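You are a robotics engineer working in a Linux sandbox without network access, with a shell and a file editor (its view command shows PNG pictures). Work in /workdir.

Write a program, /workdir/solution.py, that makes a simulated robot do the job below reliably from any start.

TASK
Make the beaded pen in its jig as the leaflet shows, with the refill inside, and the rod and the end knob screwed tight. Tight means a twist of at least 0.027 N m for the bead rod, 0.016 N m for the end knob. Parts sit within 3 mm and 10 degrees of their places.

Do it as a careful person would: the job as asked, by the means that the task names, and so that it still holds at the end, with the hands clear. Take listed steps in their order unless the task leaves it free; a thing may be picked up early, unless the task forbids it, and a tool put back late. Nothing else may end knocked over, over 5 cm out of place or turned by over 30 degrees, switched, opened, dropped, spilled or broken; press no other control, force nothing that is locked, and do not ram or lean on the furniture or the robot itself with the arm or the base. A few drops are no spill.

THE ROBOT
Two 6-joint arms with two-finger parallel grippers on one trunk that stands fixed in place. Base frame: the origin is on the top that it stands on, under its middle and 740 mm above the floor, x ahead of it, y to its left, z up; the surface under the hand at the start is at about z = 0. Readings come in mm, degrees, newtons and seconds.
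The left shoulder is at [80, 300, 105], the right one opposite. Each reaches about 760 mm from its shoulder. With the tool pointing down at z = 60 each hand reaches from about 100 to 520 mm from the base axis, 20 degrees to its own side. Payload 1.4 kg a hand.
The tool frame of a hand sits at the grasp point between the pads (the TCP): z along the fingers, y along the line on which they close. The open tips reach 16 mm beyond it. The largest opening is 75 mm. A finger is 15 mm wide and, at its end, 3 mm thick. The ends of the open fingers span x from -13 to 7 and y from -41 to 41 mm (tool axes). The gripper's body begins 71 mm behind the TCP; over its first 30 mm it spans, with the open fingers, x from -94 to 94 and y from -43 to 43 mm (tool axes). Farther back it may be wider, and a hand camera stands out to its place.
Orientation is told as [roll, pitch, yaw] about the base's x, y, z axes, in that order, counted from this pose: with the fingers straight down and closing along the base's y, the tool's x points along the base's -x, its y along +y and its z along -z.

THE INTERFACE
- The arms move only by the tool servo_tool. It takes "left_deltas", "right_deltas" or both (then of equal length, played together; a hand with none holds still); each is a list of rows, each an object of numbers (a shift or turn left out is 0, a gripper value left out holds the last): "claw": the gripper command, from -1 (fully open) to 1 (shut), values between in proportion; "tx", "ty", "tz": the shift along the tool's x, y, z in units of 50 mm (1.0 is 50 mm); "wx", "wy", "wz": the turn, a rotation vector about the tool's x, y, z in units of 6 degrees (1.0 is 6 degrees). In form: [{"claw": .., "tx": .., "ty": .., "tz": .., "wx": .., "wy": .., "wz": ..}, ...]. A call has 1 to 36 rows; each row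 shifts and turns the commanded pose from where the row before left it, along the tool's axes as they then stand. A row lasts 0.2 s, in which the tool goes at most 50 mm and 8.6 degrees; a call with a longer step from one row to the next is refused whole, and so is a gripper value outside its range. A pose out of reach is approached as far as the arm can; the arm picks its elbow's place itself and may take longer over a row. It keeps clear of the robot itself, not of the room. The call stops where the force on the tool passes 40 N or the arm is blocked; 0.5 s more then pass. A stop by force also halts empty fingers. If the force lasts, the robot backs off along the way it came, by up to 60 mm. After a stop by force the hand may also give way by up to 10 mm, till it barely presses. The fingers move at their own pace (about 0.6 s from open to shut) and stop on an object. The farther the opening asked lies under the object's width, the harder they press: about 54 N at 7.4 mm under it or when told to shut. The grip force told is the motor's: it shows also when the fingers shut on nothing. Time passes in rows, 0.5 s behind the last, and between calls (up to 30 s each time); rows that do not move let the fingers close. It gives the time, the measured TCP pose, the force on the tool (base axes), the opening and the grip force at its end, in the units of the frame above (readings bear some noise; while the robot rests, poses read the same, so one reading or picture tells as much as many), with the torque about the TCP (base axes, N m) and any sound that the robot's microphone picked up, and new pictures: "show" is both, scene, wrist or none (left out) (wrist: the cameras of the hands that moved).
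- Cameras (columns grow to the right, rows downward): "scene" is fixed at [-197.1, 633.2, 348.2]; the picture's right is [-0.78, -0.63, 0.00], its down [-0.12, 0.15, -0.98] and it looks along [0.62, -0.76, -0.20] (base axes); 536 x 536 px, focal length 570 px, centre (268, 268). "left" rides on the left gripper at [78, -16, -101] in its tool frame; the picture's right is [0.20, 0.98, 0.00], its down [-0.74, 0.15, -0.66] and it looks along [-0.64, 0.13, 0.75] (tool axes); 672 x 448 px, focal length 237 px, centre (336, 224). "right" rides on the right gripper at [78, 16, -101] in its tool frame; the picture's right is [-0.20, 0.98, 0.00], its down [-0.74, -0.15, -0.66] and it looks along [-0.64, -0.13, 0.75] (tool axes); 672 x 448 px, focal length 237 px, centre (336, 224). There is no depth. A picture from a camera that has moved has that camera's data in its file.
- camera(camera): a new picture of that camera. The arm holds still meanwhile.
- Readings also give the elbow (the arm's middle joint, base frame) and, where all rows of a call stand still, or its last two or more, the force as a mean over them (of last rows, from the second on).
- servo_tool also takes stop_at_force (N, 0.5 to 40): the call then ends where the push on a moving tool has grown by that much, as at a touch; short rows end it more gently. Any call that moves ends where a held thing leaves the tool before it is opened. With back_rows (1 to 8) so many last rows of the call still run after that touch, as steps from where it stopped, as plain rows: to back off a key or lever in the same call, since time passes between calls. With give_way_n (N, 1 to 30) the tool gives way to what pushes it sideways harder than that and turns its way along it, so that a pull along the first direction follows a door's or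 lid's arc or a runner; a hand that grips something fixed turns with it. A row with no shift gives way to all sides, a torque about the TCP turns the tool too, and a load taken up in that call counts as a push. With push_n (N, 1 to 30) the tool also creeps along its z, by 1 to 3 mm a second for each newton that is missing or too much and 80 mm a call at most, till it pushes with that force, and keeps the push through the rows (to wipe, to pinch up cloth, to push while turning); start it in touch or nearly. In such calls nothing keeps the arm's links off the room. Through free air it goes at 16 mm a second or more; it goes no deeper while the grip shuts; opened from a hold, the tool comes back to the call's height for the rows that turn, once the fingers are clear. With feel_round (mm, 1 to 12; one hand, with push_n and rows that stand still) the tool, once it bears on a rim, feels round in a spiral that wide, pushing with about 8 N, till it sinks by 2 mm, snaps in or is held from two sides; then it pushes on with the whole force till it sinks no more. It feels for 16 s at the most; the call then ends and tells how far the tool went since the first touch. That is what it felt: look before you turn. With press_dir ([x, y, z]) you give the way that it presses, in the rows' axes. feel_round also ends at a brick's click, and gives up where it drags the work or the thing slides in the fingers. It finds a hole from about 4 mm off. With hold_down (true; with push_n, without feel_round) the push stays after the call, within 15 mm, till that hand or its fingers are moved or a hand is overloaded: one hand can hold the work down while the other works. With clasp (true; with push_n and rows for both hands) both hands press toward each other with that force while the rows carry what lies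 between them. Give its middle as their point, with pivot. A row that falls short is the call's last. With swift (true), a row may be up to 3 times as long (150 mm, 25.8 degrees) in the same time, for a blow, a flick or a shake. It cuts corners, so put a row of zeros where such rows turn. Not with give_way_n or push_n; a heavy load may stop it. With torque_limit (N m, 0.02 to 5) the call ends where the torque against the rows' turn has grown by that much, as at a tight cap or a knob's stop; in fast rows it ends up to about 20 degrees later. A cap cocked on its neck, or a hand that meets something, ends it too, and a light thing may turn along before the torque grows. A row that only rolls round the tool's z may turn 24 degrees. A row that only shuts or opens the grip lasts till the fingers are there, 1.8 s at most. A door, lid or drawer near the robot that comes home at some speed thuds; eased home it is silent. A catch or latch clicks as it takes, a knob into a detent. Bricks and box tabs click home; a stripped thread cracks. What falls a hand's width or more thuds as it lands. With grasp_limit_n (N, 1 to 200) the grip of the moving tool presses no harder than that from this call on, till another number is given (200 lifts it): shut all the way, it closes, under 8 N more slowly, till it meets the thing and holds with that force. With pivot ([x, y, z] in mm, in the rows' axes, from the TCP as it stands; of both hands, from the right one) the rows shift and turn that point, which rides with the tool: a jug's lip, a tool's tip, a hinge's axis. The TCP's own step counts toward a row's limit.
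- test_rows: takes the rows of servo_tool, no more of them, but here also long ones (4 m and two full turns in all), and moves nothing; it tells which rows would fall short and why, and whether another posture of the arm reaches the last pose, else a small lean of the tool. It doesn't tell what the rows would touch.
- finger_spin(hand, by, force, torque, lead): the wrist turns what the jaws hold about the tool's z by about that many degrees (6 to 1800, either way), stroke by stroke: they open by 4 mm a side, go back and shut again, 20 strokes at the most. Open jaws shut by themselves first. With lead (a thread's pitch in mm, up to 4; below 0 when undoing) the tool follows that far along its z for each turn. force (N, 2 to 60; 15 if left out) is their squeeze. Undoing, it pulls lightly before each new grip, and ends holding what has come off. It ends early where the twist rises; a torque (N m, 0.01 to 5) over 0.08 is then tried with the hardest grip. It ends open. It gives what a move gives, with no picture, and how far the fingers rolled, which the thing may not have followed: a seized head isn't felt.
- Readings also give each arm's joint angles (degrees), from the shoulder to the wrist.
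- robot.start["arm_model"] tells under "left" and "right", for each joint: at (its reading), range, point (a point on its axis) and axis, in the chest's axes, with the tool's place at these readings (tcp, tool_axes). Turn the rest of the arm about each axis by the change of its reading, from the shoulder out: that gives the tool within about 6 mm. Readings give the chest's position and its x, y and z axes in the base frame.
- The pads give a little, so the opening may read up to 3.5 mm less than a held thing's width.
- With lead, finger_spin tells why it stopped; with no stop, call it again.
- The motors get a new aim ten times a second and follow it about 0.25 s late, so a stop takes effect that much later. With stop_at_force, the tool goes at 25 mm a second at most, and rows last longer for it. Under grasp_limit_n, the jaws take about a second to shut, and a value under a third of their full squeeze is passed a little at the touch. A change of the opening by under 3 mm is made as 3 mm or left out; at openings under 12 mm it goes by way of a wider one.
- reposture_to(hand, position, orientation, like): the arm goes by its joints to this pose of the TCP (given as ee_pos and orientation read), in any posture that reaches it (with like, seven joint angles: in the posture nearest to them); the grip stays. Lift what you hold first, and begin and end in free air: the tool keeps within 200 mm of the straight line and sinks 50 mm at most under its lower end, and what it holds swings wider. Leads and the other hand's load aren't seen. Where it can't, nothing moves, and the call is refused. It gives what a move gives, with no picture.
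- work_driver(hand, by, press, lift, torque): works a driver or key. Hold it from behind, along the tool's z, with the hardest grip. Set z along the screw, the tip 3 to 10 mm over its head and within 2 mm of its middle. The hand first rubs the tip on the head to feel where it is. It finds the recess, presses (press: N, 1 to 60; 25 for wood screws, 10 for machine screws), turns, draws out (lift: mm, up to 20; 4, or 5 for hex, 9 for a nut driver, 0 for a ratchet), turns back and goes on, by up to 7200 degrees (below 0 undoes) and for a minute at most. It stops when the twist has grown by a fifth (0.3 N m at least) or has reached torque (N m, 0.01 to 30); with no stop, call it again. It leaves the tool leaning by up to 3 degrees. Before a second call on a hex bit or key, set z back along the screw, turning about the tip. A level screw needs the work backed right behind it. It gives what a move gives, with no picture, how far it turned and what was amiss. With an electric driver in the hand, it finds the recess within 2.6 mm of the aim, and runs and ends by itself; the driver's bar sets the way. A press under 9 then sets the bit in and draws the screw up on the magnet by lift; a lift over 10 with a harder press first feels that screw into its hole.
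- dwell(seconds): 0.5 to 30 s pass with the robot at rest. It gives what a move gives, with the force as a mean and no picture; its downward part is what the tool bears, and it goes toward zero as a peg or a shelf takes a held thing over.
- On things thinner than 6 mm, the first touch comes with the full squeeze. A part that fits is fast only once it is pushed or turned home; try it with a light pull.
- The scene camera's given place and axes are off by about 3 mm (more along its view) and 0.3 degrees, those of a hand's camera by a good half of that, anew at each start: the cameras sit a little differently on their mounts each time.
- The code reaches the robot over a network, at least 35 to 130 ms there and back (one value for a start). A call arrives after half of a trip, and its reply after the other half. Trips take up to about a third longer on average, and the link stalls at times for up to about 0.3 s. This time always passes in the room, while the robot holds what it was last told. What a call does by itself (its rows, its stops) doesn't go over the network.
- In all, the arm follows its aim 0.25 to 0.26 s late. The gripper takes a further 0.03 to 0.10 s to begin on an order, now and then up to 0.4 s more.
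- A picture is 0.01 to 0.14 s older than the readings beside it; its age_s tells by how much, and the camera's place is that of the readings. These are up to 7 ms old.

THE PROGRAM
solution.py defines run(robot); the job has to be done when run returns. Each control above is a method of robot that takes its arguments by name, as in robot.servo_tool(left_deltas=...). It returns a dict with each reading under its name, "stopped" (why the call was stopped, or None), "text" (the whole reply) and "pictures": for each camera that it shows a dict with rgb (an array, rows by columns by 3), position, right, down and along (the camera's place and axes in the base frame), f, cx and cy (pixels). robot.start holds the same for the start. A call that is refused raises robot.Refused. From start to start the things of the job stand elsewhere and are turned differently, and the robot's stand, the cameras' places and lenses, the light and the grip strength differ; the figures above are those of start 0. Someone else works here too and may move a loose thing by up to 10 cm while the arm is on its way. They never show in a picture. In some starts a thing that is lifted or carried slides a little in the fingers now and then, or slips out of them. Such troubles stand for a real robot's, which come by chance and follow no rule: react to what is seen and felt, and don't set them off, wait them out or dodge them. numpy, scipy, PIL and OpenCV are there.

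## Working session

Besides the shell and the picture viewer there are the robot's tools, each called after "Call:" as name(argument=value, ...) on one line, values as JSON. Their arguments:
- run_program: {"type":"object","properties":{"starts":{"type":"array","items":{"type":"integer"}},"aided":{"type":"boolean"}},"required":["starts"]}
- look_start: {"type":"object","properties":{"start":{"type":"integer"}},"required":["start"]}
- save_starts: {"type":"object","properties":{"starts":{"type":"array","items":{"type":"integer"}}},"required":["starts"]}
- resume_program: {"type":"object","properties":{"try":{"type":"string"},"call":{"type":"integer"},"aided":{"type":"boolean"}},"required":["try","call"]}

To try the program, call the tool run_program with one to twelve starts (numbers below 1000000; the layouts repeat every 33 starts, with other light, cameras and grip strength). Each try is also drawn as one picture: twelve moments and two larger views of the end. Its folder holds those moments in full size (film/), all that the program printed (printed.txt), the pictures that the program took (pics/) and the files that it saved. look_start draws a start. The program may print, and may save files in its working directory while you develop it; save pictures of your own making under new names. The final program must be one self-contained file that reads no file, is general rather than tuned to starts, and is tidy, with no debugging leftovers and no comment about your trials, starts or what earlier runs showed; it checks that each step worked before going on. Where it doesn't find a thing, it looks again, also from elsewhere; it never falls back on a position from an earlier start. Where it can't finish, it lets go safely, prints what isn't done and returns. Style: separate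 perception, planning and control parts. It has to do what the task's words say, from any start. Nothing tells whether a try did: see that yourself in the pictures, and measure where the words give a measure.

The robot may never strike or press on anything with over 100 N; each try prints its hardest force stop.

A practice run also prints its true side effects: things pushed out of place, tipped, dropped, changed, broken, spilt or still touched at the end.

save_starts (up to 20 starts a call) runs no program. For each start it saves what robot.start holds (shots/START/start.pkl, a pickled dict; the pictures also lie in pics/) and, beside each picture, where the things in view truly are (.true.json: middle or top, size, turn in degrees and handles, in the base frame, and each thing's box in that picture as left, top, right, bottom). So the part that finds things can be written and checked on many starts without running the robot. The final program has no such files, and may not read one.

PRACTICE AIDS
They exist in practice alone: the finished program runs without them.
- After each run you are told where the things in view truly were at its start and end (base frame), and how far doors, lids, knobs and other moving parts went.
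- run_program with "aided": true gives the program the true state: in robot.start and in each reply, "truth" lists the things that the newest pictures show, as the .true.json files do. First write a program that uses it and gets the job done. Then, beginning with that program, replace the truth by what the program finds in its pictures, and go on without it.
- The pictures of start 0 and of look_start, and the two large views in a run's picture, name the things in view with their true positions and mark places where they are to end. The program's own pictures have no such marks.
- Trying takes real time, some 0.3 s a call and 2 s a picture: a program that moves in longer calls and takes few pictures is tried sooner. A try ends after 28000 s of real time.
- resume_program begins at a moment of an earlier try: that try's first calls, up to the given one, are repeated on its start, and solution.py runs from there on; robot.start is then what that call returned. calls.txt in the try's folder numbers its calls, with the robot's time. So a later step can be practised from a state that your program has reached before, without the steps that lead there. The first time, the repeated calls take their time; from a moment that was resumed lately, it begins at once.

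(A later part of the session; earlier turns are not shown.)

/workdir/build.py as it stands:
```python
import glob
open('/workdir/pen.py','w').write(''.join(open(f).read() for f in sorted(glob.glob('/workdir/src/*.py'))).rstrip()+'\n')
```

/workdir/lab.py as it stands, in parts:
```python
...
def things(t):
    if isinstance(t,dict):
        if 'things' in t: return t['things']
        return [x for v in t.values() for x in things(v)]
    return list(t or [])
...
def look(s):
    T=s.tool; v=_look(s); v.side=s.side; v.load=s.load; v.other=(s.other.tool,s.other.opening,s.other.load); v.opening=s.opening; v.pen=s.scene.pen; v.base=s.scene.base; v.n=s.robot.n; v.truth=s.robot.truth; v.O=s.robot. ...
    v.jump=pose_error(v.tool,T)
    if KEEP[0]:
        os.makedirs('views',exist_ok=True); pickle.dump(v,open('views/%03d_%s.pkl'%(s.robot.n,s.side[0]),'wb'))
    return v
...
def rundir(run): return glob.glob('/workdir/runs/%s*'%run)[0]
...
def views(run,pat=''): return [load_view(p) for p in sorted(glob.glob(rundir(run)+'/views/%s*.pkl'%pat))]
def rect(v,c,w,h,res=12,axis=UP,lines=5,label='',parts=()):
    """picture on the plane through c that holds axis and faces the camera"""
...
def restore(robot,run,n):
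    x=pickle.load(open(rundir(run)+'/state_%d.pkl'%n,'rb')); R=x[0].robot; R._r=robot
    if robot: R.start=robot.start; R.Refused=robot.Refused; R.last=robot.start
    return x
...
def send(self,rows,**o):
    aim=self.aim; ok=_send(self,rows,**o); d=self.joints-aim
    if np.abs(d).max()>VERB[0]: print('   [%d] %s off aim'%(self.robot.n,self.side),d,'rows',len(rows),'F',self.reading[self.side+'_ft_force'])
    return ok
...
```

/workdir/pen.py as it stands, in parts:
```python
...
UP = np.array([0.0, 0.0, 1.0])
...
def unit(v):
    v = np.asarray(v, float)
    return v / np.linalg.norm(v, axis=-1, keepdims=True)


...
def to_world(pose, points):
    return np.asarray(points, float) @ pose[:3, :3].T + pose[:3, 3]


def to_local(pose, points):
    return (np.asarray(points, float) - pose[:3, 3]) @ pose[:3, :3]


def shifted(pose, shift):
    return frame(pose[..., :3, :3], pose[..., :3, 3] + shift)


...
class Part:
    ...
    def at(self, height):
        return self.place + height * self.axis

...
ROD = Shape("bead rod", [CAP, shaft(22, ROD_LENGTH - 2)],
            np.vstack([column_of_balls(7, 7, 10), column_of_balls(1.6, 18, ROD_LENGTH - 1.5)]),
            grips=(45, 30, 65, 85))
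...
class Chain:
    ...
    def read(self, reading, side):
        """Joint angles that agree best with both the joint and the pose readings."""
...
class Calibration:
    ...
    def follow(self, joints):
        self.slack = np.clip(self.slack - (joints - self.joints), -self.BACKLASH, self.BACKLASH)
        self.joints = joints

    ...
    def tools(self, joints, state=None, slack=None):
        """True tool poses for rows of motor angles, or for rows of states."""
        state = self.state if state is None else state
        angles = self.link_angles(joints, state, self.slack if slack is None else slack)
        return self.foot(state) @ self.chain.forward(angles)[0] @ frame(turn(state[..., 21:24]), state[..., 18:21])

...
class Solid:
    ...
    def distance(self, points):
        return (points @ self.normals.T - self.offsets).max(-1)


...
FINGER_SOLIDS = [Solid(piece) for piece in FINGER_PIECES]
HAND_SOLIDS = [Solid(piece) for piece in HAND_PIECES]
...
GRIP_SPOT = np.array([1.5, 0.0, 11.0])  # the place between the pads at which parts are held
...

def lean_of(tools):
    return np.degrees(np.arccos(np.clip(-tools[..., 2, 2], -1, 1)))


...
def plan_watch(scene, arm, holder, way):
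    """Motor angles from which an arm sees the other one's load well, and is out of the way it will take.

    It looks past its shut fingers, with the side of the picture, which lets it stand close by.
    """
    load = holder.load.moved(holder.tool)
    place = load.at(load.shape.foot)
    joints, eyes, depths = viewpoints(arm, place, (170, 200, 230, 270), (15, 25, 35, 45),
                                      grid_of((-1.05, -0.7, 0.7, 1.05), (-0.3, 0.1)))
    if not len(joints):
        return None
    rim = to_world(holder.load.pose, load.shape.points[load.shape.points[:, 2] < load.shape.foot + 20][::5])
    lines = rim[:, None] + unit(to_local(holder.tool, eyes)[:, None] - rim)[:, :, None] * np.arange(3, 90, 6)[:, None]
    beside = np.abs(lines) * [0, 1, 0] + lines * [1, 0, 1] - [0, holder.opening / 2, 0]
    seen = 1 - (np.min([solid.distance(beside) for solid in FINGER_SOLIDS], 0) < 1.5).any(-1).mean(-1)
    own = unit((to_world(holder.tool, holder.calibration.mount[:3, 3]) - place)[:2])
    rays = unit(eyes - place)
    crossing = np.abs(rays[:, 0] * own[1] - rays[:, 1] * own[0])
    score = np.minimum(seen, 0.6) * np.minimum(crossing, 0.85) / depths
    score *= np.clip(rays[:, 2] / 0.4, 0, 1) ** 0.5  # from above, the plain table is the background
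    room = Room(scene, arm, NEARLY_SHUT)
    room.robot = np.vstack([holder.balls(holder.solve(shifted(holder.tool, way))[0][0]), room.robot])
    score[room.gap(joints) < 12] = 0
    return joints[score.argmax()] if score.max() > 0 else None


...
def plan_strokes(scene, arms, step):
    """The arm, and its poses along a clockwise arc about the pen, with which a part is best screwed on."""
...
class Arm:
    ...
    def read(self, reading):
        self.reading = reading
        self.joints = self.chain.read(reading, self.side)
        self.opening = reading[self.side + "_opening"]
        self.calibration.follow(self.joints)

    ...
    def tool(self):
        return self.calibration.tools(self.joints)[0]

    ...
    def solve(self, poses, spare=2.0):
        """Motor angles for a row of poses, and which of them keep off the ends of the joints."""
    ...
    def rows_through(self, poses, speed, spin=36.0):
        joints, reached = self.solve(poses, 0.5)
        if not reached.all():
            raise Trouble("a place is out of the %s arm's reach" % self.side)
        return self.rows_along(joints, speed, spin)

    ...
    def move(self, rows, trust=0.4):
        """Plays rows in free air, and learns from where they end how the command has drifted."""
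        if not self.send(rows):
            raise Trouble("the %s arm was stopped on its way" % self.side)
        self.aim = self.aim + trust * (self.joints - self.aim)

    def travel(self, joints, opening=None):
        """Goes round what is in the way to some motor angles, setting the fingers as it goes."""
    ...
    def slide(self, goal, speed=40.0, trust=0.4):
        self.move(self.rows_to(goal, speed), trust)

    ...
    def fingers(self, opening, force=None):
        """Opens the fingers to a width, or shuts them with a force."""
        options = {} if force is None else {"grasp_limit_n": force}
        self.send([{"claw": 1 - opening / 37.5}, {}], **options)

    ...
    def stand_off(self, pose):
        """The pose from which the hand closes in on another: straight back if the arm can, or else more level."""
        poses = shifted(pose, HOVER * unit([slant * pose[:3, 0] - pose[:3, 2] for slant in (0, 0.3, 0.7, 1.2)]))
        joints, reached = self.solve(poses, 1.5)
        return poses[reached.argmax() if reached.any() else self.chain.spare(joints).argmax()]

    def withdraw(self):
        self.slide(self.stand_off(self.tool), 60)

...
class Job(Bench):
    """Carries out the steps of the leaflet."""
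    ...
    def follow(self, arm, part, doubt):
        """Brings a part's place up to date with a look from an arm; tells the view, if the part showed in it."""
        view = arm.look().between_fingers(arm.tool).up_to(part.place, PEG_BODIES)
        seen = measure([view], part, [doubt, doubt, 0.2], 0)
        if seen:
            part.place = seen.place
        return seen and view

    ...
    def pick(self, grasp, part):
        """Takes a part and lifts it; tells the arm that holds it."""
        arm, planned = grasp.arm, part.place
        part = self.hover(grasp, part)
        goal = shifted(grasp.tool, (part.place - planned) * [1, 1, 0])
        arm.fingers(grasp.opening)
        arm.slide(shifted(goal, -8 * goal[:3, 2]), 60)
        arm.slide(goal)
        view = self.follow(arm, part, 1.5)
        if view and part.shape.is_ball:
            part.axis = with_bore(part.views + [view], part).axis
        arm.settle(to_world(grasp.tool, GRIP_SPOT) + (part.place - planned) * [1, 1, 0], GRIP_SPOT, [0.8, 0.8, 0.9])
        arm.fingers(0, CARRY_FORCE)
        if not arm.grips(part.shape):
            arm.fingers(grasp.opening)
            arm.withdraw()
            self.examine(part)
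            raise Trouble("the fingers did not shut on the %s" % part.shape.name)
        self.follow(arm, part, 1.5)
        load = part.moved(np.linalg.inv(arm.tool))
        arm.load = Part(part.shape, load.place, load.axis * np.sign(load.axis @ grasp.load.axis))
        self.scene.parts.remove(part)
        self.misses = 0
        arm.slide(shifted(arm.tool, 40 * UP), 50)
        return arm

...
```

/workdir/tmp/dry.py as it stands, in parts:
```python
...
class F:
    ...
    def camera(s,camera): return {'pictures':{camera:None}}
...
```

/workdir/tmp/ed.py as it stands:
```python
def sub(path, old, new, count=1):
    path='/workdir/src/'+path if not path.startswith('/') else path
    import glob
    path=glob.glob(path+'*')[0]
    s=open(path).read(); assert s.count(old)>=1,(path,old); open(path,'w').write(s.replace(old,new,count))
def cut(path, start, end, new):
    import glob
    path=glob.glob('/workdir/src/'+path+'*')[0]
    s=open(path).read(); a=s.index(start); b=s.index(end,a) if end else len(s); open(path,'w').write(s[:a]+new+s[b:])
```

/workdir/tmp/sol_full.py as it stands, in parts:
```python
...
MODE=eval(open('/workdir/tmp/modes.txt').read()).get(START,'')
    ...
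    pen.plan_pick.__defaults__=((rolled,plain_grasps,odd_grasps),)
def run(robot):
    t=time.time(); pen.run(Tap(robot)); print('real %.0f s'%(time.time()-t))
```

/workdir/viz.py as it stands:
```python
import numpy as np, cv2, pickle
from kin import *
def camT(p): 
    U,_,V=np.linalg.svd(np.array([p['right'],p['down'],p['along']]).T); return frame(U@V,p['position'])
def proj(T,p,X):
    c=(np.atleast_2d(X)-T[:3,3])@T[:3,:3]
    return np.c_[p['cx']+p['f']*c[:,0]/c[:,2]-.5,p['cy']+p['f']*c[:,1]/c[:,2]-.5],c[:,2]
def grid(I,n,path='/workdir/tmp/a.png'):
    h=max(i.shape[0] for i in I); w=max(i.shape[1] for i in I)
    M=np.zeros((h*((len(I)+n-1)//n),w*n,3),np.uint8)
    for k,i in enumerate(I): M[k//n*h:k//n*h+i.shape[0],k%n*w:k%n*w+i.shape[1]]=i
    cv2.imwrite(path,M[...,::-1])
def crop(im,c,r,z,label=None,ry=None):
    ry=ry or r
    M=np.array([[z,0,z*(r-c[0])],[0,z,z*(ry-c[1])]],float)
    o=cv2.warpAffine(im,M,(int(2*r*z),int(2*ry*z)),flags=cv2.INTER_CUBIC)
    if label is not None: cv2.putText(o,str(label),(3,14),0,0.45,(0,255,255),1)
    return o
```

View /workdir/runs/036_start43/film.png

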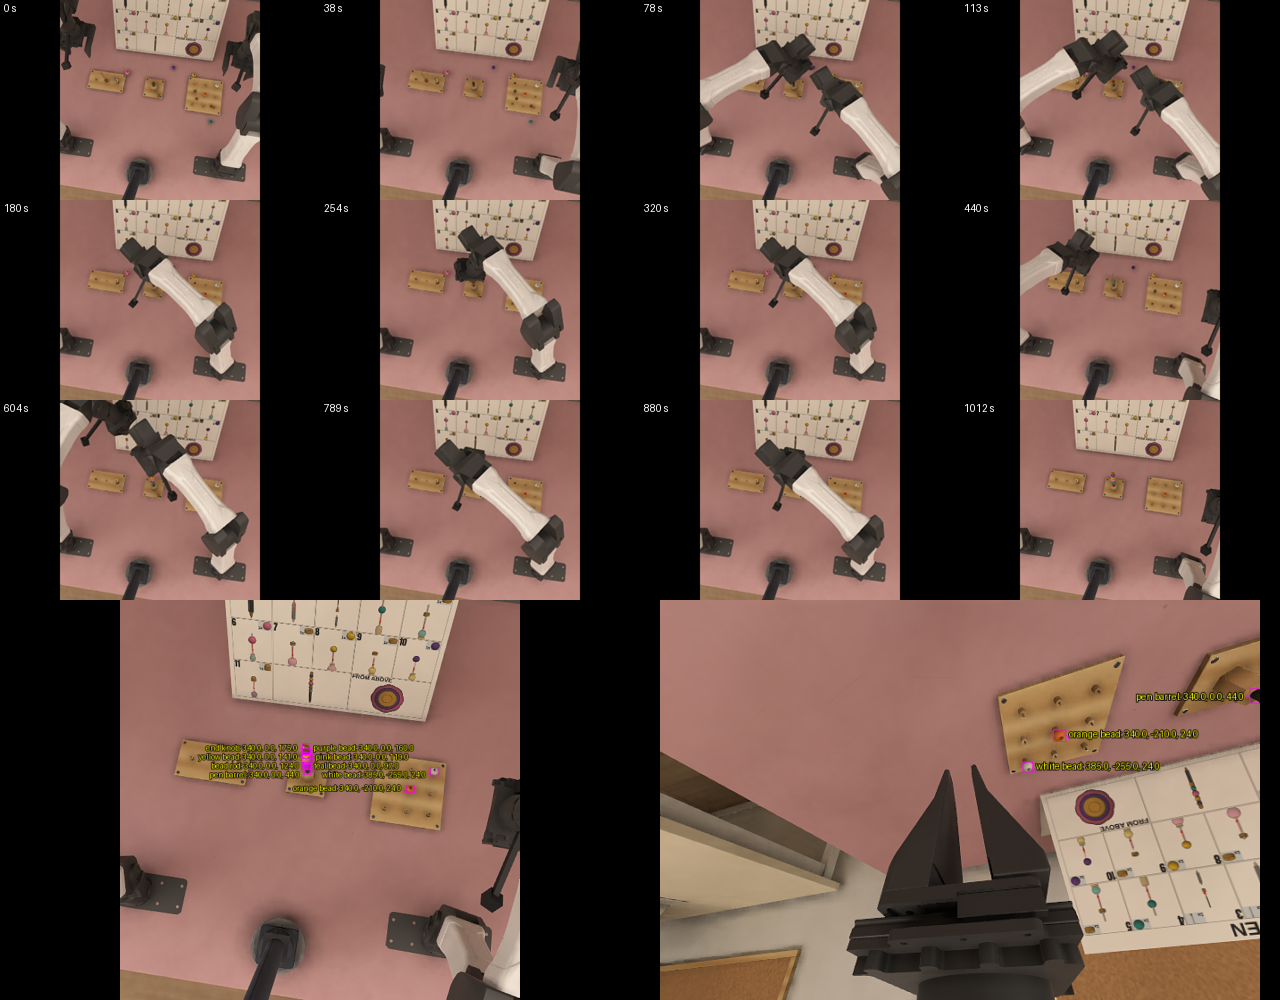

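```bash
cd /workdir && grep -B8 -A16 "cannot go on the pen" runs/036_start34/log.txt | cut -c1-200; echo ......; grep -B7 -A10 "did not shut" runs/036_start34/log.txt | cut -c1-200; echo ===== 38;  sed -n '/^\[345\] EXAMINE/,/^\[4[0-9][0-9]\] PICK/p' runs/036_start38/log.txt | cut -c1-200
```

```text
   TRUE bead rod [  0   0 124] y-114 t0 | end knob [144  27   7] y162 t0 | pen barrel [ 0  0 44] y-96 t0
[177] PICK teal b [-125.7 -281.3    7.1] right 8.7 lean 25 open 28
   [188] right off aim [ 0.08 -0.64 -0.5   0.33 -1.77 -0.14] rows 4 F [-0.3, 0.6, 4.1]
   [189] right off aim [-0.01 -0.74 -0.53  0.35 -1.57 -0.06] rows 8 F [0.8, 2.1, 3.8]
   [190] right off aim [ 0.1  -0.55 -0.72  0.24 -1.65 -0.5 ] rows 4 F [-0.5, 0.7, 5.7]
   settle x6 [-1.8  -0.95 -1.07]
   [191] right off aim [-0.16 -0.67 -0.74 -0.61 -1.7  -0.42] rows 2 F [1.9, 0.5, 3.4]
   grip 15.0 12N [ 2.68  6.59 12.34]
Trying again, as the teal bead cannot go on the pen as it is held.
[193] RECOVER
[194] PUT_DOWN
[199] PICK teal b [-160.   40.    7.] right 9.4 lean 25 open 28
Trying again, as the teal bead is not where it was.
[201] RECOVER
[201] SEARCH
   [212] note ['yellow [-126.9  -34.9    8. ]', 'teal b [-153.1   37.1    7.7]']
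[212] PICK teal b [-153.1   37.1    7.7] right 9.4 lean 25 open 28
   settle x1 [-0.39  0.56  0.2 ]
   grip 14.6 13N [ 0.67  0.36 10.83]
   [227] sight inhand [-0.57 -0.17  0.8 ] 0.0deg foot [ -1.77   0.33 185.65] off [-1.67  1.01] pen tilt 0.2 
   settle x4 [-0.16 -0.02  0.06]
   [234] sight inhand [-0.02 -0.03  0.04] 0.0deg foot [ -0.47  -0.78 176.5 ] off [-0.22 -0.15] pen tilt 0.3 
   [237] sight inhand [ 0.13  0.07 -0.21] 0.0deg foot [  0.33   0.16 168.82] off [0.4  0.59] pen tilt 0.2 
   [242] height -0.63
[242] PICK spacer [   8.8 -245.9   11.2] right 8.2 lean 25 open 24
......
   [428] sight inhand [ 0.04 -0.06  0.04] 0.0deg foot [  2.16   1.19 176.96] off [-0.08  0.7 ] pen tilt 0.9 
   [431] sight inhand [-0.03 -0.16 -0.14] 0.0deg foot [  2.91   0.1  167.29] off [0.68 0.36] pen tilt 0.9 
   [436] height -0.41
[436] PICK end kn [144.5  26.9   6.5] right 7.7 lean 25 open 24
   settle x1 [-0.44 -0.43 -0.32]
[447] EXAMINE
   [455] note []
Trying again, as the fingers did not shut on the end knob.
[455] RECOVER
[455] SEARCH
   [466] note ['end kn [102.9 -54.1   6.4]']
[466] PICK end kn [102.9 -54.1   6.4] right 8.5 lean 25 open 24
   settle x3 [ 0.73  0.3  -0.72]
   grip 11.6 18N [ 1.41  0.02 13.39]
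   [483] sight inhand [ 0.8   0.09 -0.65] 0.7deg foot [  0.63   0.86 185.25] off [-1.43  1.77] pen tilt 0.8 
   settle x4 [0.5  0.31 0.19]
   [490] sight inhand [ 0.07 -0.07 -0.13] 0.8deg foot [  1.02  -1.62 176.38] off [-0.96 -0.73] pen tilt 0.8 
   [493] sight inhand [0.04 0.06 0.39] 1.0deg foot [  1.6    0.43 171.52] off [0.41 0.45] pen tilt 0.5 
===== 38
[345] EXAMINE
   [352] note ['yellow [ 59.6 197.3   7.7] t77/129']
[352] PICK yellow [ 59.6 197.3   7.7] t77/129 left 6.6 lean 40 open 28
   settle x3 [-0.58  0.68 -0.39]
   grip 14.6 12N [ 1.75  0.18 11.25]
Trying again, as the yellow bead does not show in the fingers.
[368] RECOVER
Trying again, as the yellow bead does not show in the fingers.
[373] RECOVER
Trying again, as the yellow bead does not show in the fingers.
[378] RECOVER
[378] PUT_DOWN
[384] EXAMINE
   [393] note ['yellow [-163.1  -22.8    7.6]']
[393] PICK yellow [-163.1  -22.8    7.6] left 9.4 lean 25 open 28
   settle x2 [ 0.4  -0.25  0.22]
   grip 14.0 12N [ 0.52 -0.02 10.78]
   [409] sight inhand [-0.13  0.35  0.44] 0.0deg foot [ -0.85  -0.5  186.8 ] off [-4.7   1.85] pen tilt 1.6 
   settle x3 [-0.04  0.07  0.39]
   [415] sight inhand [-0.01 -0.07 -0.18] 0.0deg foot [  2.4   -1.97 176.25] off [-1.16  0.25] pen tilt 1.6 
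   [418] sight inhand [-0.42 -0.06  0.99] 0.0deg foot [  3.23  -3.03 167.45] off [ 0.29 -0.51] pen tilt 1.6 
   [423] height -0.39
[423] PICK spacer [  35.1 -211.1   11. ] right 4.5 lean 25 open 24
```

```bash
cd /workdir && grep -B12 -A12 "did not go on" runs/036_start43/log.txt | cut -c1-160; echo ===== 49;  grep -B8 -A8 "does not show" runs/036_start49/log.txt | cut -c1-160; echo ===== 50; grep -B10 -A10 "did not go on" runs/036_start50/log.txt | cut -c1-160; cat tmp/h1.py
```

```text
   [333] sight inhand [-0.02  0.45  0.32] 3.9deg foot [  0.97  -0.77 186.72] off [-1.12 -2.95] pen tilt 1.1 
   settle x3 [-0.15 -0.42  0.24]
   [339] sight inhand [-0.06 -0.16  0.09] 1.1deg foot [  1.93   2.   176.05] off [-0.13  0.03] pen tilt 1.1 
   [342] sight inhand [ 0.19  0.15 -0.23] 1.1deg foot [  2.19   2.52 168.76] off [0.43 0.59] pen tilt 1.0 
   [347] height -0.09
[347] PICK purple [103.4 -66.9   7.3] right 7.9 lean 25 open 28
   settle x1 [-0.43 -0.18 -0.12]
   grip 14.3 11N [ 2.28 -0.12 10.84]
   [362] sight inhand [-0.17 -0.26  0.72] 0.0deg foot [  3.24  -1.51 183.51] off [ 0.01 -3.3 ] pen tilt 1.3 
   settle x5 [-0.15 -0.05 -0.97]
   [370] sight inhand [0.02 0.06 0.08] 0.0deg foot [  2.58   1.27 177.18] off [-0.44 -0.41] pen tilt 1.3 
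   [373] sight inhand [0.01 0.02 0.  ] 0.0deg foot [  2.73   1.39 172.43] off [ 0.14 -0.68] pen tilt 1.3 
Trying again, as the purple bead did not go on.
[374] RECOVER
   [380] sight inhand [ 0.17  0.05 -0.34] 0.0deg foot [  2.94   1.86 189.14] off [ 0.84 -1.22] pen tilt 1.3 
   settle x5 [ 0.16  0.35 -0.22]
   [388] sight inhand [-0.12 -0.    0.24] 0.0deg foot [  1.34   2.45 176.57] off [-0.69 -0.49] pen tilt 1.4 
   [391] sight inhand [-0.02  0.33  0.3 ] 0.0deg foot [  2.29   3.67 168.29] off [ 1.28 -0.08] pen tilt 1.6 
   [396] height -0.62
[396] PICK end kn [-29.7 -24.5  14.3] right 4.9 lean 45 open 24
   settle x0 [-0.36 -0.55  0.08]
   grip 11.7 11N [ 4.04 -0.38 12.5 ]
   [410] sight inhand [-0.66  0.16  0.47] 1.1deg foot [  0.53  -1.   187.3 ] off [-2.05 -5.57] pen tilt 1.9 
   settle x5 [ 0.06  0.01 -0.13]
   [418] sight inhand [ 0.23 -0.01 -0.11] 1.1deg foot [  1.16   4.06 176.65] off [-1.24 -0.38] pen tilt 1.9 
===== 49
[335] PICK spacer [ -34.3 -254.    10.8] right 6.4 lean 20 open 24
   settle x6 [-1.07 -0.12 -0.62]
   grip 10.5 12N [ 4.36  3.06 14.18]
   [355] sight inhand [-0.43 -2.78  0.15] 2.1deg foot [  3.49  -1.85 187.46] off [ 2.49 -3.71] pen tilt 0.7 
   settle x3 [-0.36 -0.26 -0.71]
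   [361] sight inhand [-0.18 -0.21  0.41] 0.4deg foot [  0.61   2.17 176.94] off [-0.46  0.47] pen tilt 0.8 
   settle x5 [0.32 0.44 0.37]
   [368] sight inhand [-0.01  0.01  0.15] 1.2deg foot [  0.86   0.63 175.87] off [-0.13 -1.15] pen tilt 0.8 
Trying again, as the spacer bead does not show in the fingers.
[371] RECOVER
   [377] sight inhand [ 0.4   0.09 -0.67] 0.3deg foot [  1.03   1.86 187.03] off [-1.2  -0.12] pen tilt 1.1 
   settle x4 [-0.21 -0.39  1.05]
   [384] sight inhand [-0.08 -0.01  0.08] 0.5deg foot [  1.94   1.85 175.56] off [0.01 0.06] pen tilt 1.0 
   [387] sight inhand [ 0.04  0.12 -0.02] 0.6deg foot [  2.37   2.4  169.06] off [-0.2  0.3] pen tilt 1.3 
   [392] height -0.2
[392] PICK purple [70.9 -3.   7.5] left 8.0 lean 25 open 28
   settle x1 [ 0.46  0.36 -0.  ]
===== 50
   [430] sight inhand [-0.17  0.2   0.29] 2.6deg foot [ -0.4    0.98 187.69] off [-1.26  0.99] pen tilt 0.3 
   settle x5 [ 0.43 -0.01 -0.  ]
   [438] sight inhand [-0.06 -0.15  0.04] 0.2deg foot [ -1.51  -1.07 176.23] off [-2.25 -1.59] pen tilt 0.3 
   settle x2 [-0.03 -0.33 -1.03]
   [442] sight inhand [-0.    0.09 -0.18] 1.3deg foot [  0.69   1.31 177.99] off [-0.12  1.33] pen tilt 0.3 
   settle x2 [-0.28 -0.06  1.15]
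   [446] sight inhand [0.02 0.03 0.11] 1.0deg foot [  1.19   0.95 174.99] off [0.5  0.88] pen tilt 0.3 
   settle x5 [ 0.35  0.32 -1.07]
   [453] sight inhand [-0.23 -0.23  0.48] 0.9deg foot [  0.29   0.02 176.49] off [-0.07 -0.04] pen tilt 0.1 
   [456] sight inhand [ 0.37  0.2  -0.51] 2.0deg foot [  0.41   0.39 172.74] off [ 0.58 -0.17] pen tilt 0.2 
Trying again, as the end knob did not go on.
[457] RECOVER
   [463] sight inhand [-0.21  0.09 -0.07] 1.3deg foot [  1.39   1.78 186.67] off [1.81 1.34] pen tilt 0.2 
   settle x3 [ 0.14 -0.06  0.72]
   [469] sight inhand [ 0.17 -0.06  0.09] 1.1deg foot [ -2.09  -0.07 176.04] off [-1.44 -0.31] pen tilt 0.3 
   settle x5 [-0.3   0.17 -0.53]
   [476] sight inhand [-0.33 -0.04  0.53] 1.0deg foot [ -0.59   0.12 176.27] off [-0.07 -0.05] pen tilt 0.2 
   [479] sight inhand [ 0.34 -0.03 -0.19] 2.0deg foot [ -0.46  -0.65 171.64] off [-0.01 -0.25] pen tilt 0.2 
   [484] height 3.25
[484] SCREW
   [487] height 3.36
import sys; sys.path.insert(0,'/workdir')
from lab import *
from viz import grid,crop
# held load in pairs of views: h1.py RUN N_holder N_watcher ...
run=sys.argv[1]; I=[]; ns=[int(n) for n in sys.argv[2:]]
for a,b in zip(ns[::2],ns[1::2]):
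    va,vb=views(run,'%03d'%a)[0],views(run,'%03d'%b)[0]
    load=va.load.moved(va.tool); print(a,desc(load),'inhand',va.load.place,va.load.axis,'lean %.0f'%lean_of(va.tool),[(t['name'],np.array(t['centre'])-va.O,t['tilt']) for t in things(va.truth) if t['name']==load.shape.name])
    for v in (va,vb):
        w=v.between_fingers(va.tool); f=fit_outline([w],load,1.5,2.5,None,0.25); print('   ',v.side,'support %.2f n %d'%(f.support,f.points))
        I.append(rect(w,load.place,20,20,res=9,parts=[load],label='%d %s'%(v.n,v.side)))
grid(I,4)
```

```bash
cd /workdir && ls runs/036_start34/views | sed -n '/^17[0-9]/,/^20[0-9]/p' | tr '\n' ' '; ls runs/036_start38/views | grep '^3[5-7]' | tr '\n' ' '; ls runs/036_start49/views | grep '^3[3-7]' | tr '\n' ' '; cat > tmp/k1.py <<'E'
import sys; sys.path.insert(0,'/workdir')
from lab import *
from viz import grid,crop
run=sys.argv[1]; name=sys.argv[2]; I=[]
for n in sys.argv[3:]:
    v=views(run,'%03d'%int(n))[0]
    T=[(np.array(t['centre'])-v.O,t['tilt']) for t in things(v.truth) if name in t['name']]
    c=to_world(v.tool,GRIP_SPOT); T=sorted(T,key=lambda t:np.linalg.norm(t[0]-c))[:1]
    print(n,v.side,'spot',c,'true',T,'screws',v.screws,'jump',v.jump,'open %.1f'%v.opening)
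    I.append(rect(v,T[0][0] if T else c,28,28,res=6,label='%s'%n))
grid(I,4)
E
sed -n 1,60p viz.py | grep -n "def grid" -A10
```

```text
177_l.pkl 180_r.pkl 184_r.pkl 192_r.pkl 196_r.pkl 201_r.pkl 350_l.pkl 352_l.pkl 354_l.pkl 358_l.pkl 363_l.pkl 367_l.pkl 368_r.pkl 372_l.pkl 373_r.pkl 377_l.pkl 378_r.pkl 330_r.pkl 334_l.pkl 335_r.pkl 338_r.pkl 342_r.pkl 350_r.pkl 354_r.pkl 355_l.pkl 360_r.pkl 361_l.pkl 367_r.pkl 368_l.pkl 370_r.pkl 371_l.pkl 376_r.pkl 377_l.pkl 8:def grid(I,n,path='/workdir/tmp/a.png'):
9-    h=max(i.shape[0] for i in I); w=max(i.shape[1] for i in I)
10-    M=np.zeros((h*((len(I)+n-1)//n),w*n,3),np.uint8)
11-    for k,i in enumerate(I): M[k//n*h:k//n*h+i.shape[0],k%n*w:k%n*w+i.shape[1]]=i
12-    cv2.imwrite(path,M[...,::-1])
13-def crop(im,c,r,z,label=None,ry=None):
14-    ry=ry or r
15-    M=np.array([[z,0,z*(r-c[0])],[0,z,z*(ry-c[1])]],float)
16-    o=cv2.warpAffine(im,M,(int(2*r*z),int(2*ry*z)),flags=cv2.INTER_CUBIC)
17-    if label is not None: cv2.putText(o,str(label),(3,14),0,0.45,(0,255,255),1)
18-    return o
```

```bash
cd /workdir && python3 tmp/k1.py 036_start34 teal 180 184 192 201 && cp tmp/a.png tmp/b.png; python3 tmp/h1.py 036_start38 367 368 372 373; cp tmp/a.png tmp/c.png; python3 tmp/h1.py 036_start49 367 368 370 371; python3 -c "
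import cv2,numpy as np
I=[cv2.imread('/workdir/tmp/%s.png'%n) for n in 'bca']; w=max(i.shape[1] for i in I)
cv2.imwrite('/workdir/tmp/a.png',np.vstack([np.pad(i,((0,0),(0,w-i.shape[1]),(0,0))) for i in I]))"
```

```text
180 right spot [-131.66 -302.78   52.54] true [(array([-126., -281.,    7.]), 0)] screws 1 jump [-0.96 -0.03 -0.83  0.06  0.33 -0.01] open 30.3
184 right spot [-126.18 -280.27    8.55] true [(array([-126., -281.,    7.]), 0)] screws 1 jump [-0.4   0.64  0.6  -0.09 -0.26  0.05] open 27.2
192 right spot [-120.11 -282.69    8.71] true [(array([-120., -284.,    7.]), 0)] screws 1 jump [ 0.97 -0.93  0.38 -0.13 -0.13 -0.08] open 15.0
201 right spot [-164.13   20.24   53.2 ] true [(array([-153.,   37.,    7.]), 0)] screws 4 jump [-0.19 -0.01 -0.33  0.01  0.1   0.02] open 29.9
367 yellow [  1.6   2.4 193.3] inhand [ 1.75  0.18 11.25] [ 0.5   0.45 -0.74] lean 42 [('yellow bead', array([  2.,   3., 193.]), 176)]
    left support 0.73 n 52
    right support 0.00 n 0
372 yellow [  1.    1.2 193.4] inhand [ 1.75  0.18 11.25] [ 0.5   0.45 -0.74] lean 42 [('yellow bead', array([  2.,   1., 193.]), 176)]
    left support 0.73 n 54
    right support 0.00 n 0
367 spacer [  0.8   0.6 178.5] inhand [ 3.74  0.07 14.74] [-0.36 -0.02 -0.93] lean 22 [('spacer bead', array([  1.,   1., 107.]), 1), ('spacer bead', array([  1.,   0., 178.]), 3), ('spacer bead', array([  2.,   1., 131.]), 1)]
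    right support 0.75 n 39
    left support 0.69 n 11
370 spacer [  1.7   1.8 171.2] inhand [ 3.74  0.08 14.89] [-0.35 -0.01 -0.94] lean 21 [('spacer bead', array([  1.,   1., 107.]), 1), ('spacer bead', array([  2.,   1., 171.]), 2), ('spacer bead', array([  2.,   0., 131.]), 1)]
    right support 0.75 n 39
    left support 0.00 n 0
```

View /workdir/tmp/a.png

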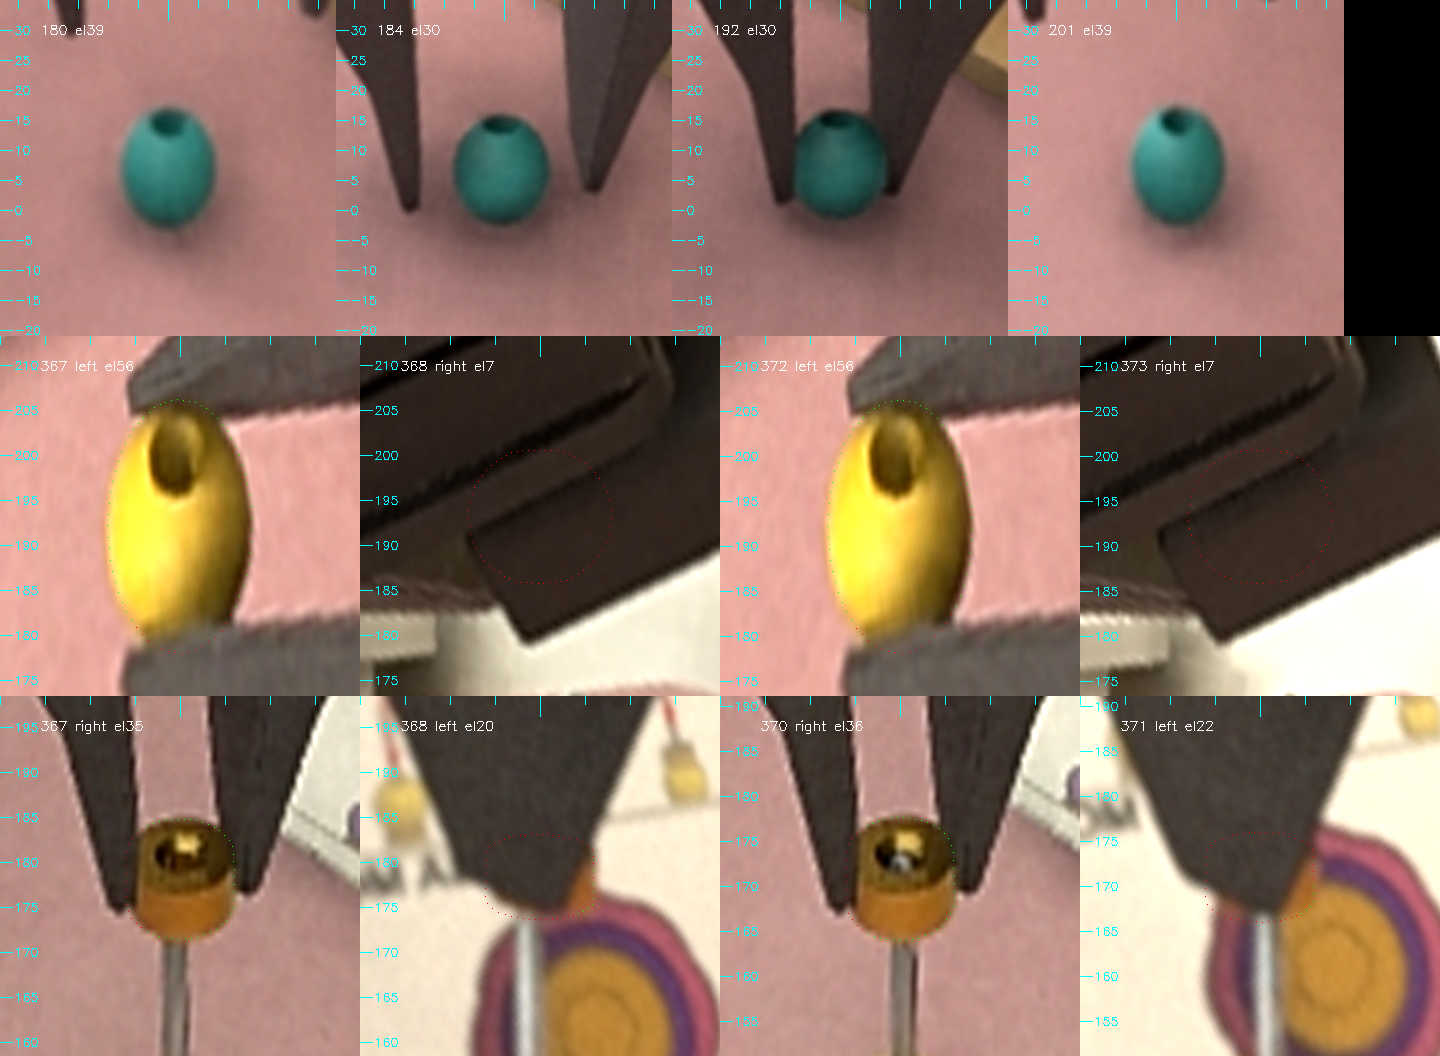

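```bash
cd /workdir && python3 - <<'E'
import sys; sys.path.insert(0,'/workdir/tmp')
from ed import *
sub('70','''        self.follow(arm, part, 1.5)
        load = part.moved''','''        part.place = between_pads(arm.tool, part)
        self.follow(arm, part, 1.5)
        load = part.moved''')
sub('55','''def lean_of(tools):''','''def between_pads(tool, part):
    """The place to which the shutting fingers push a part."""
    height = 0 if part.shape.is_ball else (to_world(tool, GRIP_SPOT) - part.place) @ part.axis
    return part.place - to_local(tool, part.at(height))[1] * tool[:3, 1]


def lean_of(tools):''')
sub('55','''    lines = rim[:, None] + unit(to_local(holder.tool, eyes)[:, None] - rim)[:, :, None] * np.arange(3, 90, 6)[:, None]
    beside = np.abs(lines) * [0, 1, 0] + lines * [1, 0, 1] - [0, holder.opening / 2, 0]
    seen = 1 - (np.min([solid.distance(beside) for solid in FINGER_SOLIDS], 0) < 1.5).any(-1).mean(-1)
''','''    runs = np.r_[3:60:6, 60:170:15][:, None]
    lines = rim[:, None] + unit(to_local(holder.tool, eyes)[:, None] - rim)[:, :, None] * runs
    beside = np.abs(lines) * [0, 1, 0] + lines * [1, 0, 1] - [0, holder.opening / 2, 0]
    gaps = [solid.distance(beside) for solid in FINGER_SOLIDS] + [solid.distance(lines) - 5 for solid in HAND_SOLIDS]
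    seen = 1 - (np.min(gaps, 0) < 1.5).any(-1).mean(-1)
''')
sub('55','''    score = np.minimum(seen, 0.6) * np.minimum(crossing, 0.85) / depths
''','''    score = np.minimum(seen, 0.6) ** 1.5 * np.minimum(crossing, 0.85) / depths
''')
E
python3 build.py; cat >> tmp/sol_full.py <<'E'

if 'twist' in MODE:
    _stroke=Job.stroke
    def stroke(s,arm,step,arc,force):
        arm.fingers(0,force); g=arm.reading[arm.side+'_grip_force']; t0=np.array(arm.reading[arm.side+'_wrist_torque'])
        held=arm.send(arm.rows_through(shifted(arc,np.outer(np.linspace(0.5,2,len(arc)),-UP)),100))
        g1=arm.reading[arm.side+'_grip_force']; t1=np.array(arm.reading[arm.side+'_wrist_torque'])
        arm.fingers(step.shape.width+9); arm.move(arm.rows_through(arc[::-1],100),0.2); s.robot.camera(camera=arm.side)
        print('STROKE ask %d grip %.0f>%.0f tz %.2f'%(force,g,g1,t1[2]-t0[2]),[(t['name'][-4:],t['yaw']) for t in things(s.robot.truth) if t['name'] in(step.shape.name,'pen barrel','bead rod')])
        return held
    Job.stroke=stroke
    _sc=Job.screw
    def screw2(s,st):
        _sc(s,st); arm,arc=plan_strokes(s.scene,s.arms,st)
        arm.travel(arm.solve(arm.stand_off(arc[0]))[0][0],st.shape.width+20); arm.look(); arm.slide(arc[0]); print('EXTRA')
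        for f in ((200,200,200) if st.shape is ROD else (25,35,35)): s.stroke(arm,st,arc,f)
        arm.withdraw()
    Job.screw=screw2
E
python3 - <<'E'
s=open('/workdir/tmp/sol_full.py').read()
a=s.index('def run(robot):'); b=s.index("\nif 'twist' in MODE")
open('/workdir/tmp/sol_full.py','w').write(s[:a]+s[b:]+'\n'+s[a:b]+'\n')
E
echo "{34:'twist',44:'twist',40:'twist',38:'twist'}" > tmp/modes.txt; cp tmp/sol_full.py solution.py; tail -5 solution.py
cat > tmp/k2.py <<'E'
import sys; sys.path.insert(0,'/workdir')
from lab import *
for run,n in (('036_start38',367),('036_start49',367),('036_start41',None)):
    st=sorted(int(p.split('_')[-1][:-4]) for p in glob.glob(rundir(run)+'/state_*.pkl'))[0]
    job=restore(None,run,st)[0]
    V=[v for v in views(run) if v.load and (v.n==n if n else v.n>60)]
    for v in V[::7]:
        arm=job.arms[v.side=='right']; arm.joints=arm.solve(v.tool)[0][0]; arm.load=v.load; arm.opening=v.opening; job.scene.pen=v.pen
        if np.linalg.norm(v.tool[:2,3])>30: continue
        t=time.time(); q=plan_watch(job.scene,arm.other,arm,-20*UP); e=(arm.other.calibration.tools(q)[0]@arm.other.calibration.mount)[:3,3] if q is not None else None
        old=views(run,'%03d'%(v.n+1)); print(run,v.n,v.load.shape.name,'%.1fs'%(time.time()-t),'new eye',e,'old',old[0].eye if old else None); arm.load=None
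E
python3 tmp/k2.py
```

```text
    Job.screw=screw2

def run(robot):
    t=time.time(); pen.run(Tap(robot)); print('real %.0f s'%(time.time()-t))

036_start38 367 yellow bead 1.8s new eye [ -60.5  -216.05  223.12] old [-129.98 -232.88  227.59]
036_start49 367 spacer bead 0.5s new eye [ -3.9  221.26 240.58] old [-192.08   97.46  256.84]
036_start41 73 bead rod 0.9s new eye [-170.31 -120.55  190.33] old [-171.22 -120.99  191.87]
036_start41 232 spacer bead 0.5s new eye [-218.22   40.73  237.06] old [-16.23 210.41 278.89]
036_start41 299 spacer bead 0.5s new eye [-34.84 217.44 254.09] old [-37.14 219.62 253.  ]
036_start41 366 spacer bead 0.5s new eye [ 25.91 216.48 254.18] old [-26.37 218.7  250.44]
036_start41 435 end knob 0.8s new eye [ 89.62 201.01 240.98] old [ 23.97 217.92 255.24]
```

Call:
run_program(starts=[34,44,40,38], aided=true)

```text
start 34: the program ran to its end; ended at 1115 s after 656 calls; force stops 0; side effects: none; picture: runs/037_start34/film.png
truly, at the start (base frame, mm): ink refill middle [289.0, 105.0, 39.0], turned -90.0 degrees; teal bead middle [164.0, -331.0, 7.0], turned 73.0 degrees; spacer bead middle [286.0, -228.0, 11.0], turned -99.0 degrees; pink bead middle [429.0, -180.0, 10.0], turned 73.0 degrees; spacer bead middle [299.0, -296.0, 11.0], turned -109.0 degrees; yellow bead middle [163.0, -85.0, 7.0], turned -5.0 degrees; spacer bead middle [254.0, -256.0, 11.0], turned -76.0 degrees; purple bead middle [270.0, 23.0, 7.0], turned -97.0 degrees; bead rod middle [290.0, 150.0, 58.0], turned -90.0 degrees; end knob middle [434.0, -23.0, 7.0], turned 162.0 degrees; white bead middle [335.0, -305.0, 24.0], turned -90.0 degrees; orange bead middle [290.0, -260.0, 24.0], turned -90.0 degrees; leaflet middle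 [584.0, -154.0, 133.0], turned -93.0 degrees; pen barrel middle [290.0, -50.0, 44.0], turned -90.0 degrees
truly, at the end (base frame, mm): teal bead middle [290.0, -50.0, 97.0], turned 36.0 degrees; spacer bead middle [290.0, -50.0, 131.0], turned -135.0 degrees; pink bead middle [290.0, -50.0, 119.0], turned 94.0 degrees; spacer bead middle [290.0, -50.0, 107.0], turned -120.0 degrees; yellow bead middle [290.0, -50.0, 141.0], turned -45.0 degrees; spacer bead middle [290.0, -50.0, 151.0], turned 18.0 degrees; purple bead middle [290.0, -51.0, 160.0], turned -106.0 degrees; bead rod middle [290.0, -50.0, 124.0], turned -120.0 degrees; end knob middle [290.0, -50.0, 175.0], turned 165.0 degrees; orange bead middle [290.0, -260.0, 24.0], turned -90.0 degrees; white bead middle [335.0, -305.0, 24.0], turned -90.0 degrees; pen barrel middle [290.0, -50.0, 44.0], turned -97.0 degrees; leaflet middle [584.0, -154.0, 133.0], turned -93.0 degrees
The pen is complete.

start 44: the program ran to its end; ended at 1167 s after 678 calls; force stops 0; side effects: none; picture: runs/037_start44/film.png
truly, at the start (base frame, mm): ink refill middle [339.0, 105.0, 39.0], turned -90.0 degrees; teal bead middle [270.0, -173.0, 7.0], turned -163.0 degrees; spacer bead middle [307.0, -227.0, 11.0], turned -88.0 degrees; pink bead middle [347.0, -396.0, 10.0], turned -81.0 degrees; spacer bead middle [328.0, -305.0, 11.0], turned -70.0 degrees; yellow bead middle [408.0, 114.0, 7.0], turned 137.0 degrees; spacer bead middle [294.0, -294.0, 11.0], turned -82.0 degrees; purple bead middle [216.0, -279.0, 7.0], turned -8.0 degrees; bead rod middle [340.0, 150.0, 58.0], turned -90.0 degrees; end knob middle [480.0, -17.0, 7.0], turned 118.0 degrees; white bead middle [385.0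, -305.0, 24.0], turned -90.0 degrees; orange bead middle [340.0, -260.0, 24.0], turned -90.0 degrees; pen barrel middle [340.0, -50.0, 44.0], turned -90.0 degrees; leaflet middle [636.0, 43.0, 133.0], turned -92.0 degrees
truly, at the end (base frame, mm): teal bead middle [340.0, -50.0, 97.0], turned 161.0 degrees; spacer bead middle [340.0, -50.0, 107.0], turned -34.0 degrees; pink bead middle [340.0, -50.0, 119.0], turned -23.0 degrees; spacer bead middle [340.0, -50.0, 131.0], turned -40.0 degrees; yellow bead middle [340.0, -50.0, 141.0], turned 103.0 degrees; spacer bead middle [340.0, -50.0, 151.0], turned -78.0 degrees; purple bead middle [340.0, -50.0, 160.0], turned 61.0 degrees; bead rod middle [340.0, -50.0, 124.0], turned -123.0 degrees; end knob middle [340.0, -50.0, 175.0], turned 104.0 degrees; orange bead middle [340.0, -260.0, 24.0], turned -90.0 degrees; white bead middle [385.0, -305.0, 24.0], turned -90.0 degrees; pen barrel middle [340.0, -50.0, 44.0], turned -97.0 degrees
The pen is complete.

start 40: the program ran to its end; ended at 1174 s after 687 calls; force stops 0; side effects: none; picture: runs/037_start40/film.png
truly, at the start (base frame, mm): ink refill middle [339.0, 305.0, 39.0], turned -90.0 degrees; teal bead middle [267.0, 119.0, 7.0], turned -124.0 degrees; spacer bead middle [309.0, -12.0, 11.0], turned -88.0 degrees; pink bead middle [442.0, 164.0, 10.0], turned 41.0 degrees; spacer bead middle [307.0, -95.0, 11.0], turned -98.0 degrees; yellow bead middle [247.0, 20.0, 7.0], turned 67.0 degrees; spacer bead middle [294.0, -48.0, 11.0], turned -103.0 degrees; purple bead middle [431.0, 306.0, 7.0], turned 103.0 degrees; bead rod middle [340.0, 350.0, 58.0], turned -90.0 degrees; end knob middle [242.0, 381.0, 7.0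], turned 147.0 degrees; pen barrel middle [340.0, 150.0, 44.0], turned -90.0 degrees; white bead middle [385.0, -105.0, 24.0], turned -90.0 degrees; orange bead middle [340.0, -60.0, 24.0], turned -90.0 degrees; leaflet middle [611.0, 28.0, 133.0], turned -81.0 degrees
truly, at the end (base frame, mm): teal bead middle [340.0, 150.0, 97.0], turned -112.0 degrees; spacer bead middle [340.0, 150.0, 107.0], turned -152.0 degrees; pink bead middle [340.0, 150.0, 119.0], turned -19.0 degrees; spacer bead middle [340.0, 150.0, 131.0], turned -79.0 degrees; yellow bead middle [340.0, 150.0, 141.0], turned 79.0 degrees; spacer bead middle [340.0, 150.0, 151.0], turned -53.0 degrees; purple bead middle [340.0, 150.0, 160.0], turned 66.0 degrees; bead rod middle [340.0, 150.0, 124.0], turned -138.0 degrees; end knob middle [340.0, 150.0, 175.0], turned 120.0 degrees; pen barrel middle [340.0, 150.0, 44.0], turned -97.0 degrees; white bead middle [385.0, -105.0, 24.0], turned -90.0 degrees; orange bead middle [340.0, -60.0, 24.0], turned -90.0 degrees
The pen is complete.

start 38: the program ran to its end; ended at 1045 s after 668 calls; force stops 0; side effects: none; picture: runs/037_start38/film.png
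truly, at the start (base frame, mm): ink refill middle [339.0, 205.0, 39.0], turned -90.0 degrees; teal bead middle [466.0, 9.0, 7.0], turned -55.0 degrees; spacer bead middle [306.0, -131.0, 11.0], turned -109.0 degrees; pink bead middle [446.0, -74.0, 10.0], turned -155.0 degrees; spacer bead middle [351.0, -196.0, 11.0], turned -80.0 degrees; yellow bead middle [400.0, 247.0, 7.0], turned 63.0 degrees; spacer bead middle [375.0, -161.0, 11.0], turned -65.0 degrees; purple bead middle [200.0, -138.0, 7.0], turned -49.0 degrees; bead rod middle [340.0, 250.0, 58.0], turned -90.0 degrees; end knob middle [333.0, -41.0, 7.0], turned 12.0 degrees; white bead middle [385.0, -205.0, 24.0], turned -90.0 degrees; orange bead middle [340.0, -160.0, 24.0], turned -90.0 degrees; pen barrel middle [340.0, 50.0, 44.0], turned -90.0 degrees; leaflet middle [613.0, 40.0, 133.0], turned -89.0 degrees
truly, at the end (base frame, mm): purple bead middle [338.0, 52.0, 160.0], turned -61.0 degrees; end knob middle [337.0, 53.0, 178.0], turned 18.0 degrees; white bead middle [385.0, -205.0, 24.0], turned -90.0 degrees; orange bead middle [340.0, -160.0, 24.0], turned -90.0 degrees
Stopped, as the end knob is nowhere to be seen.
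Not done: end knob.
```

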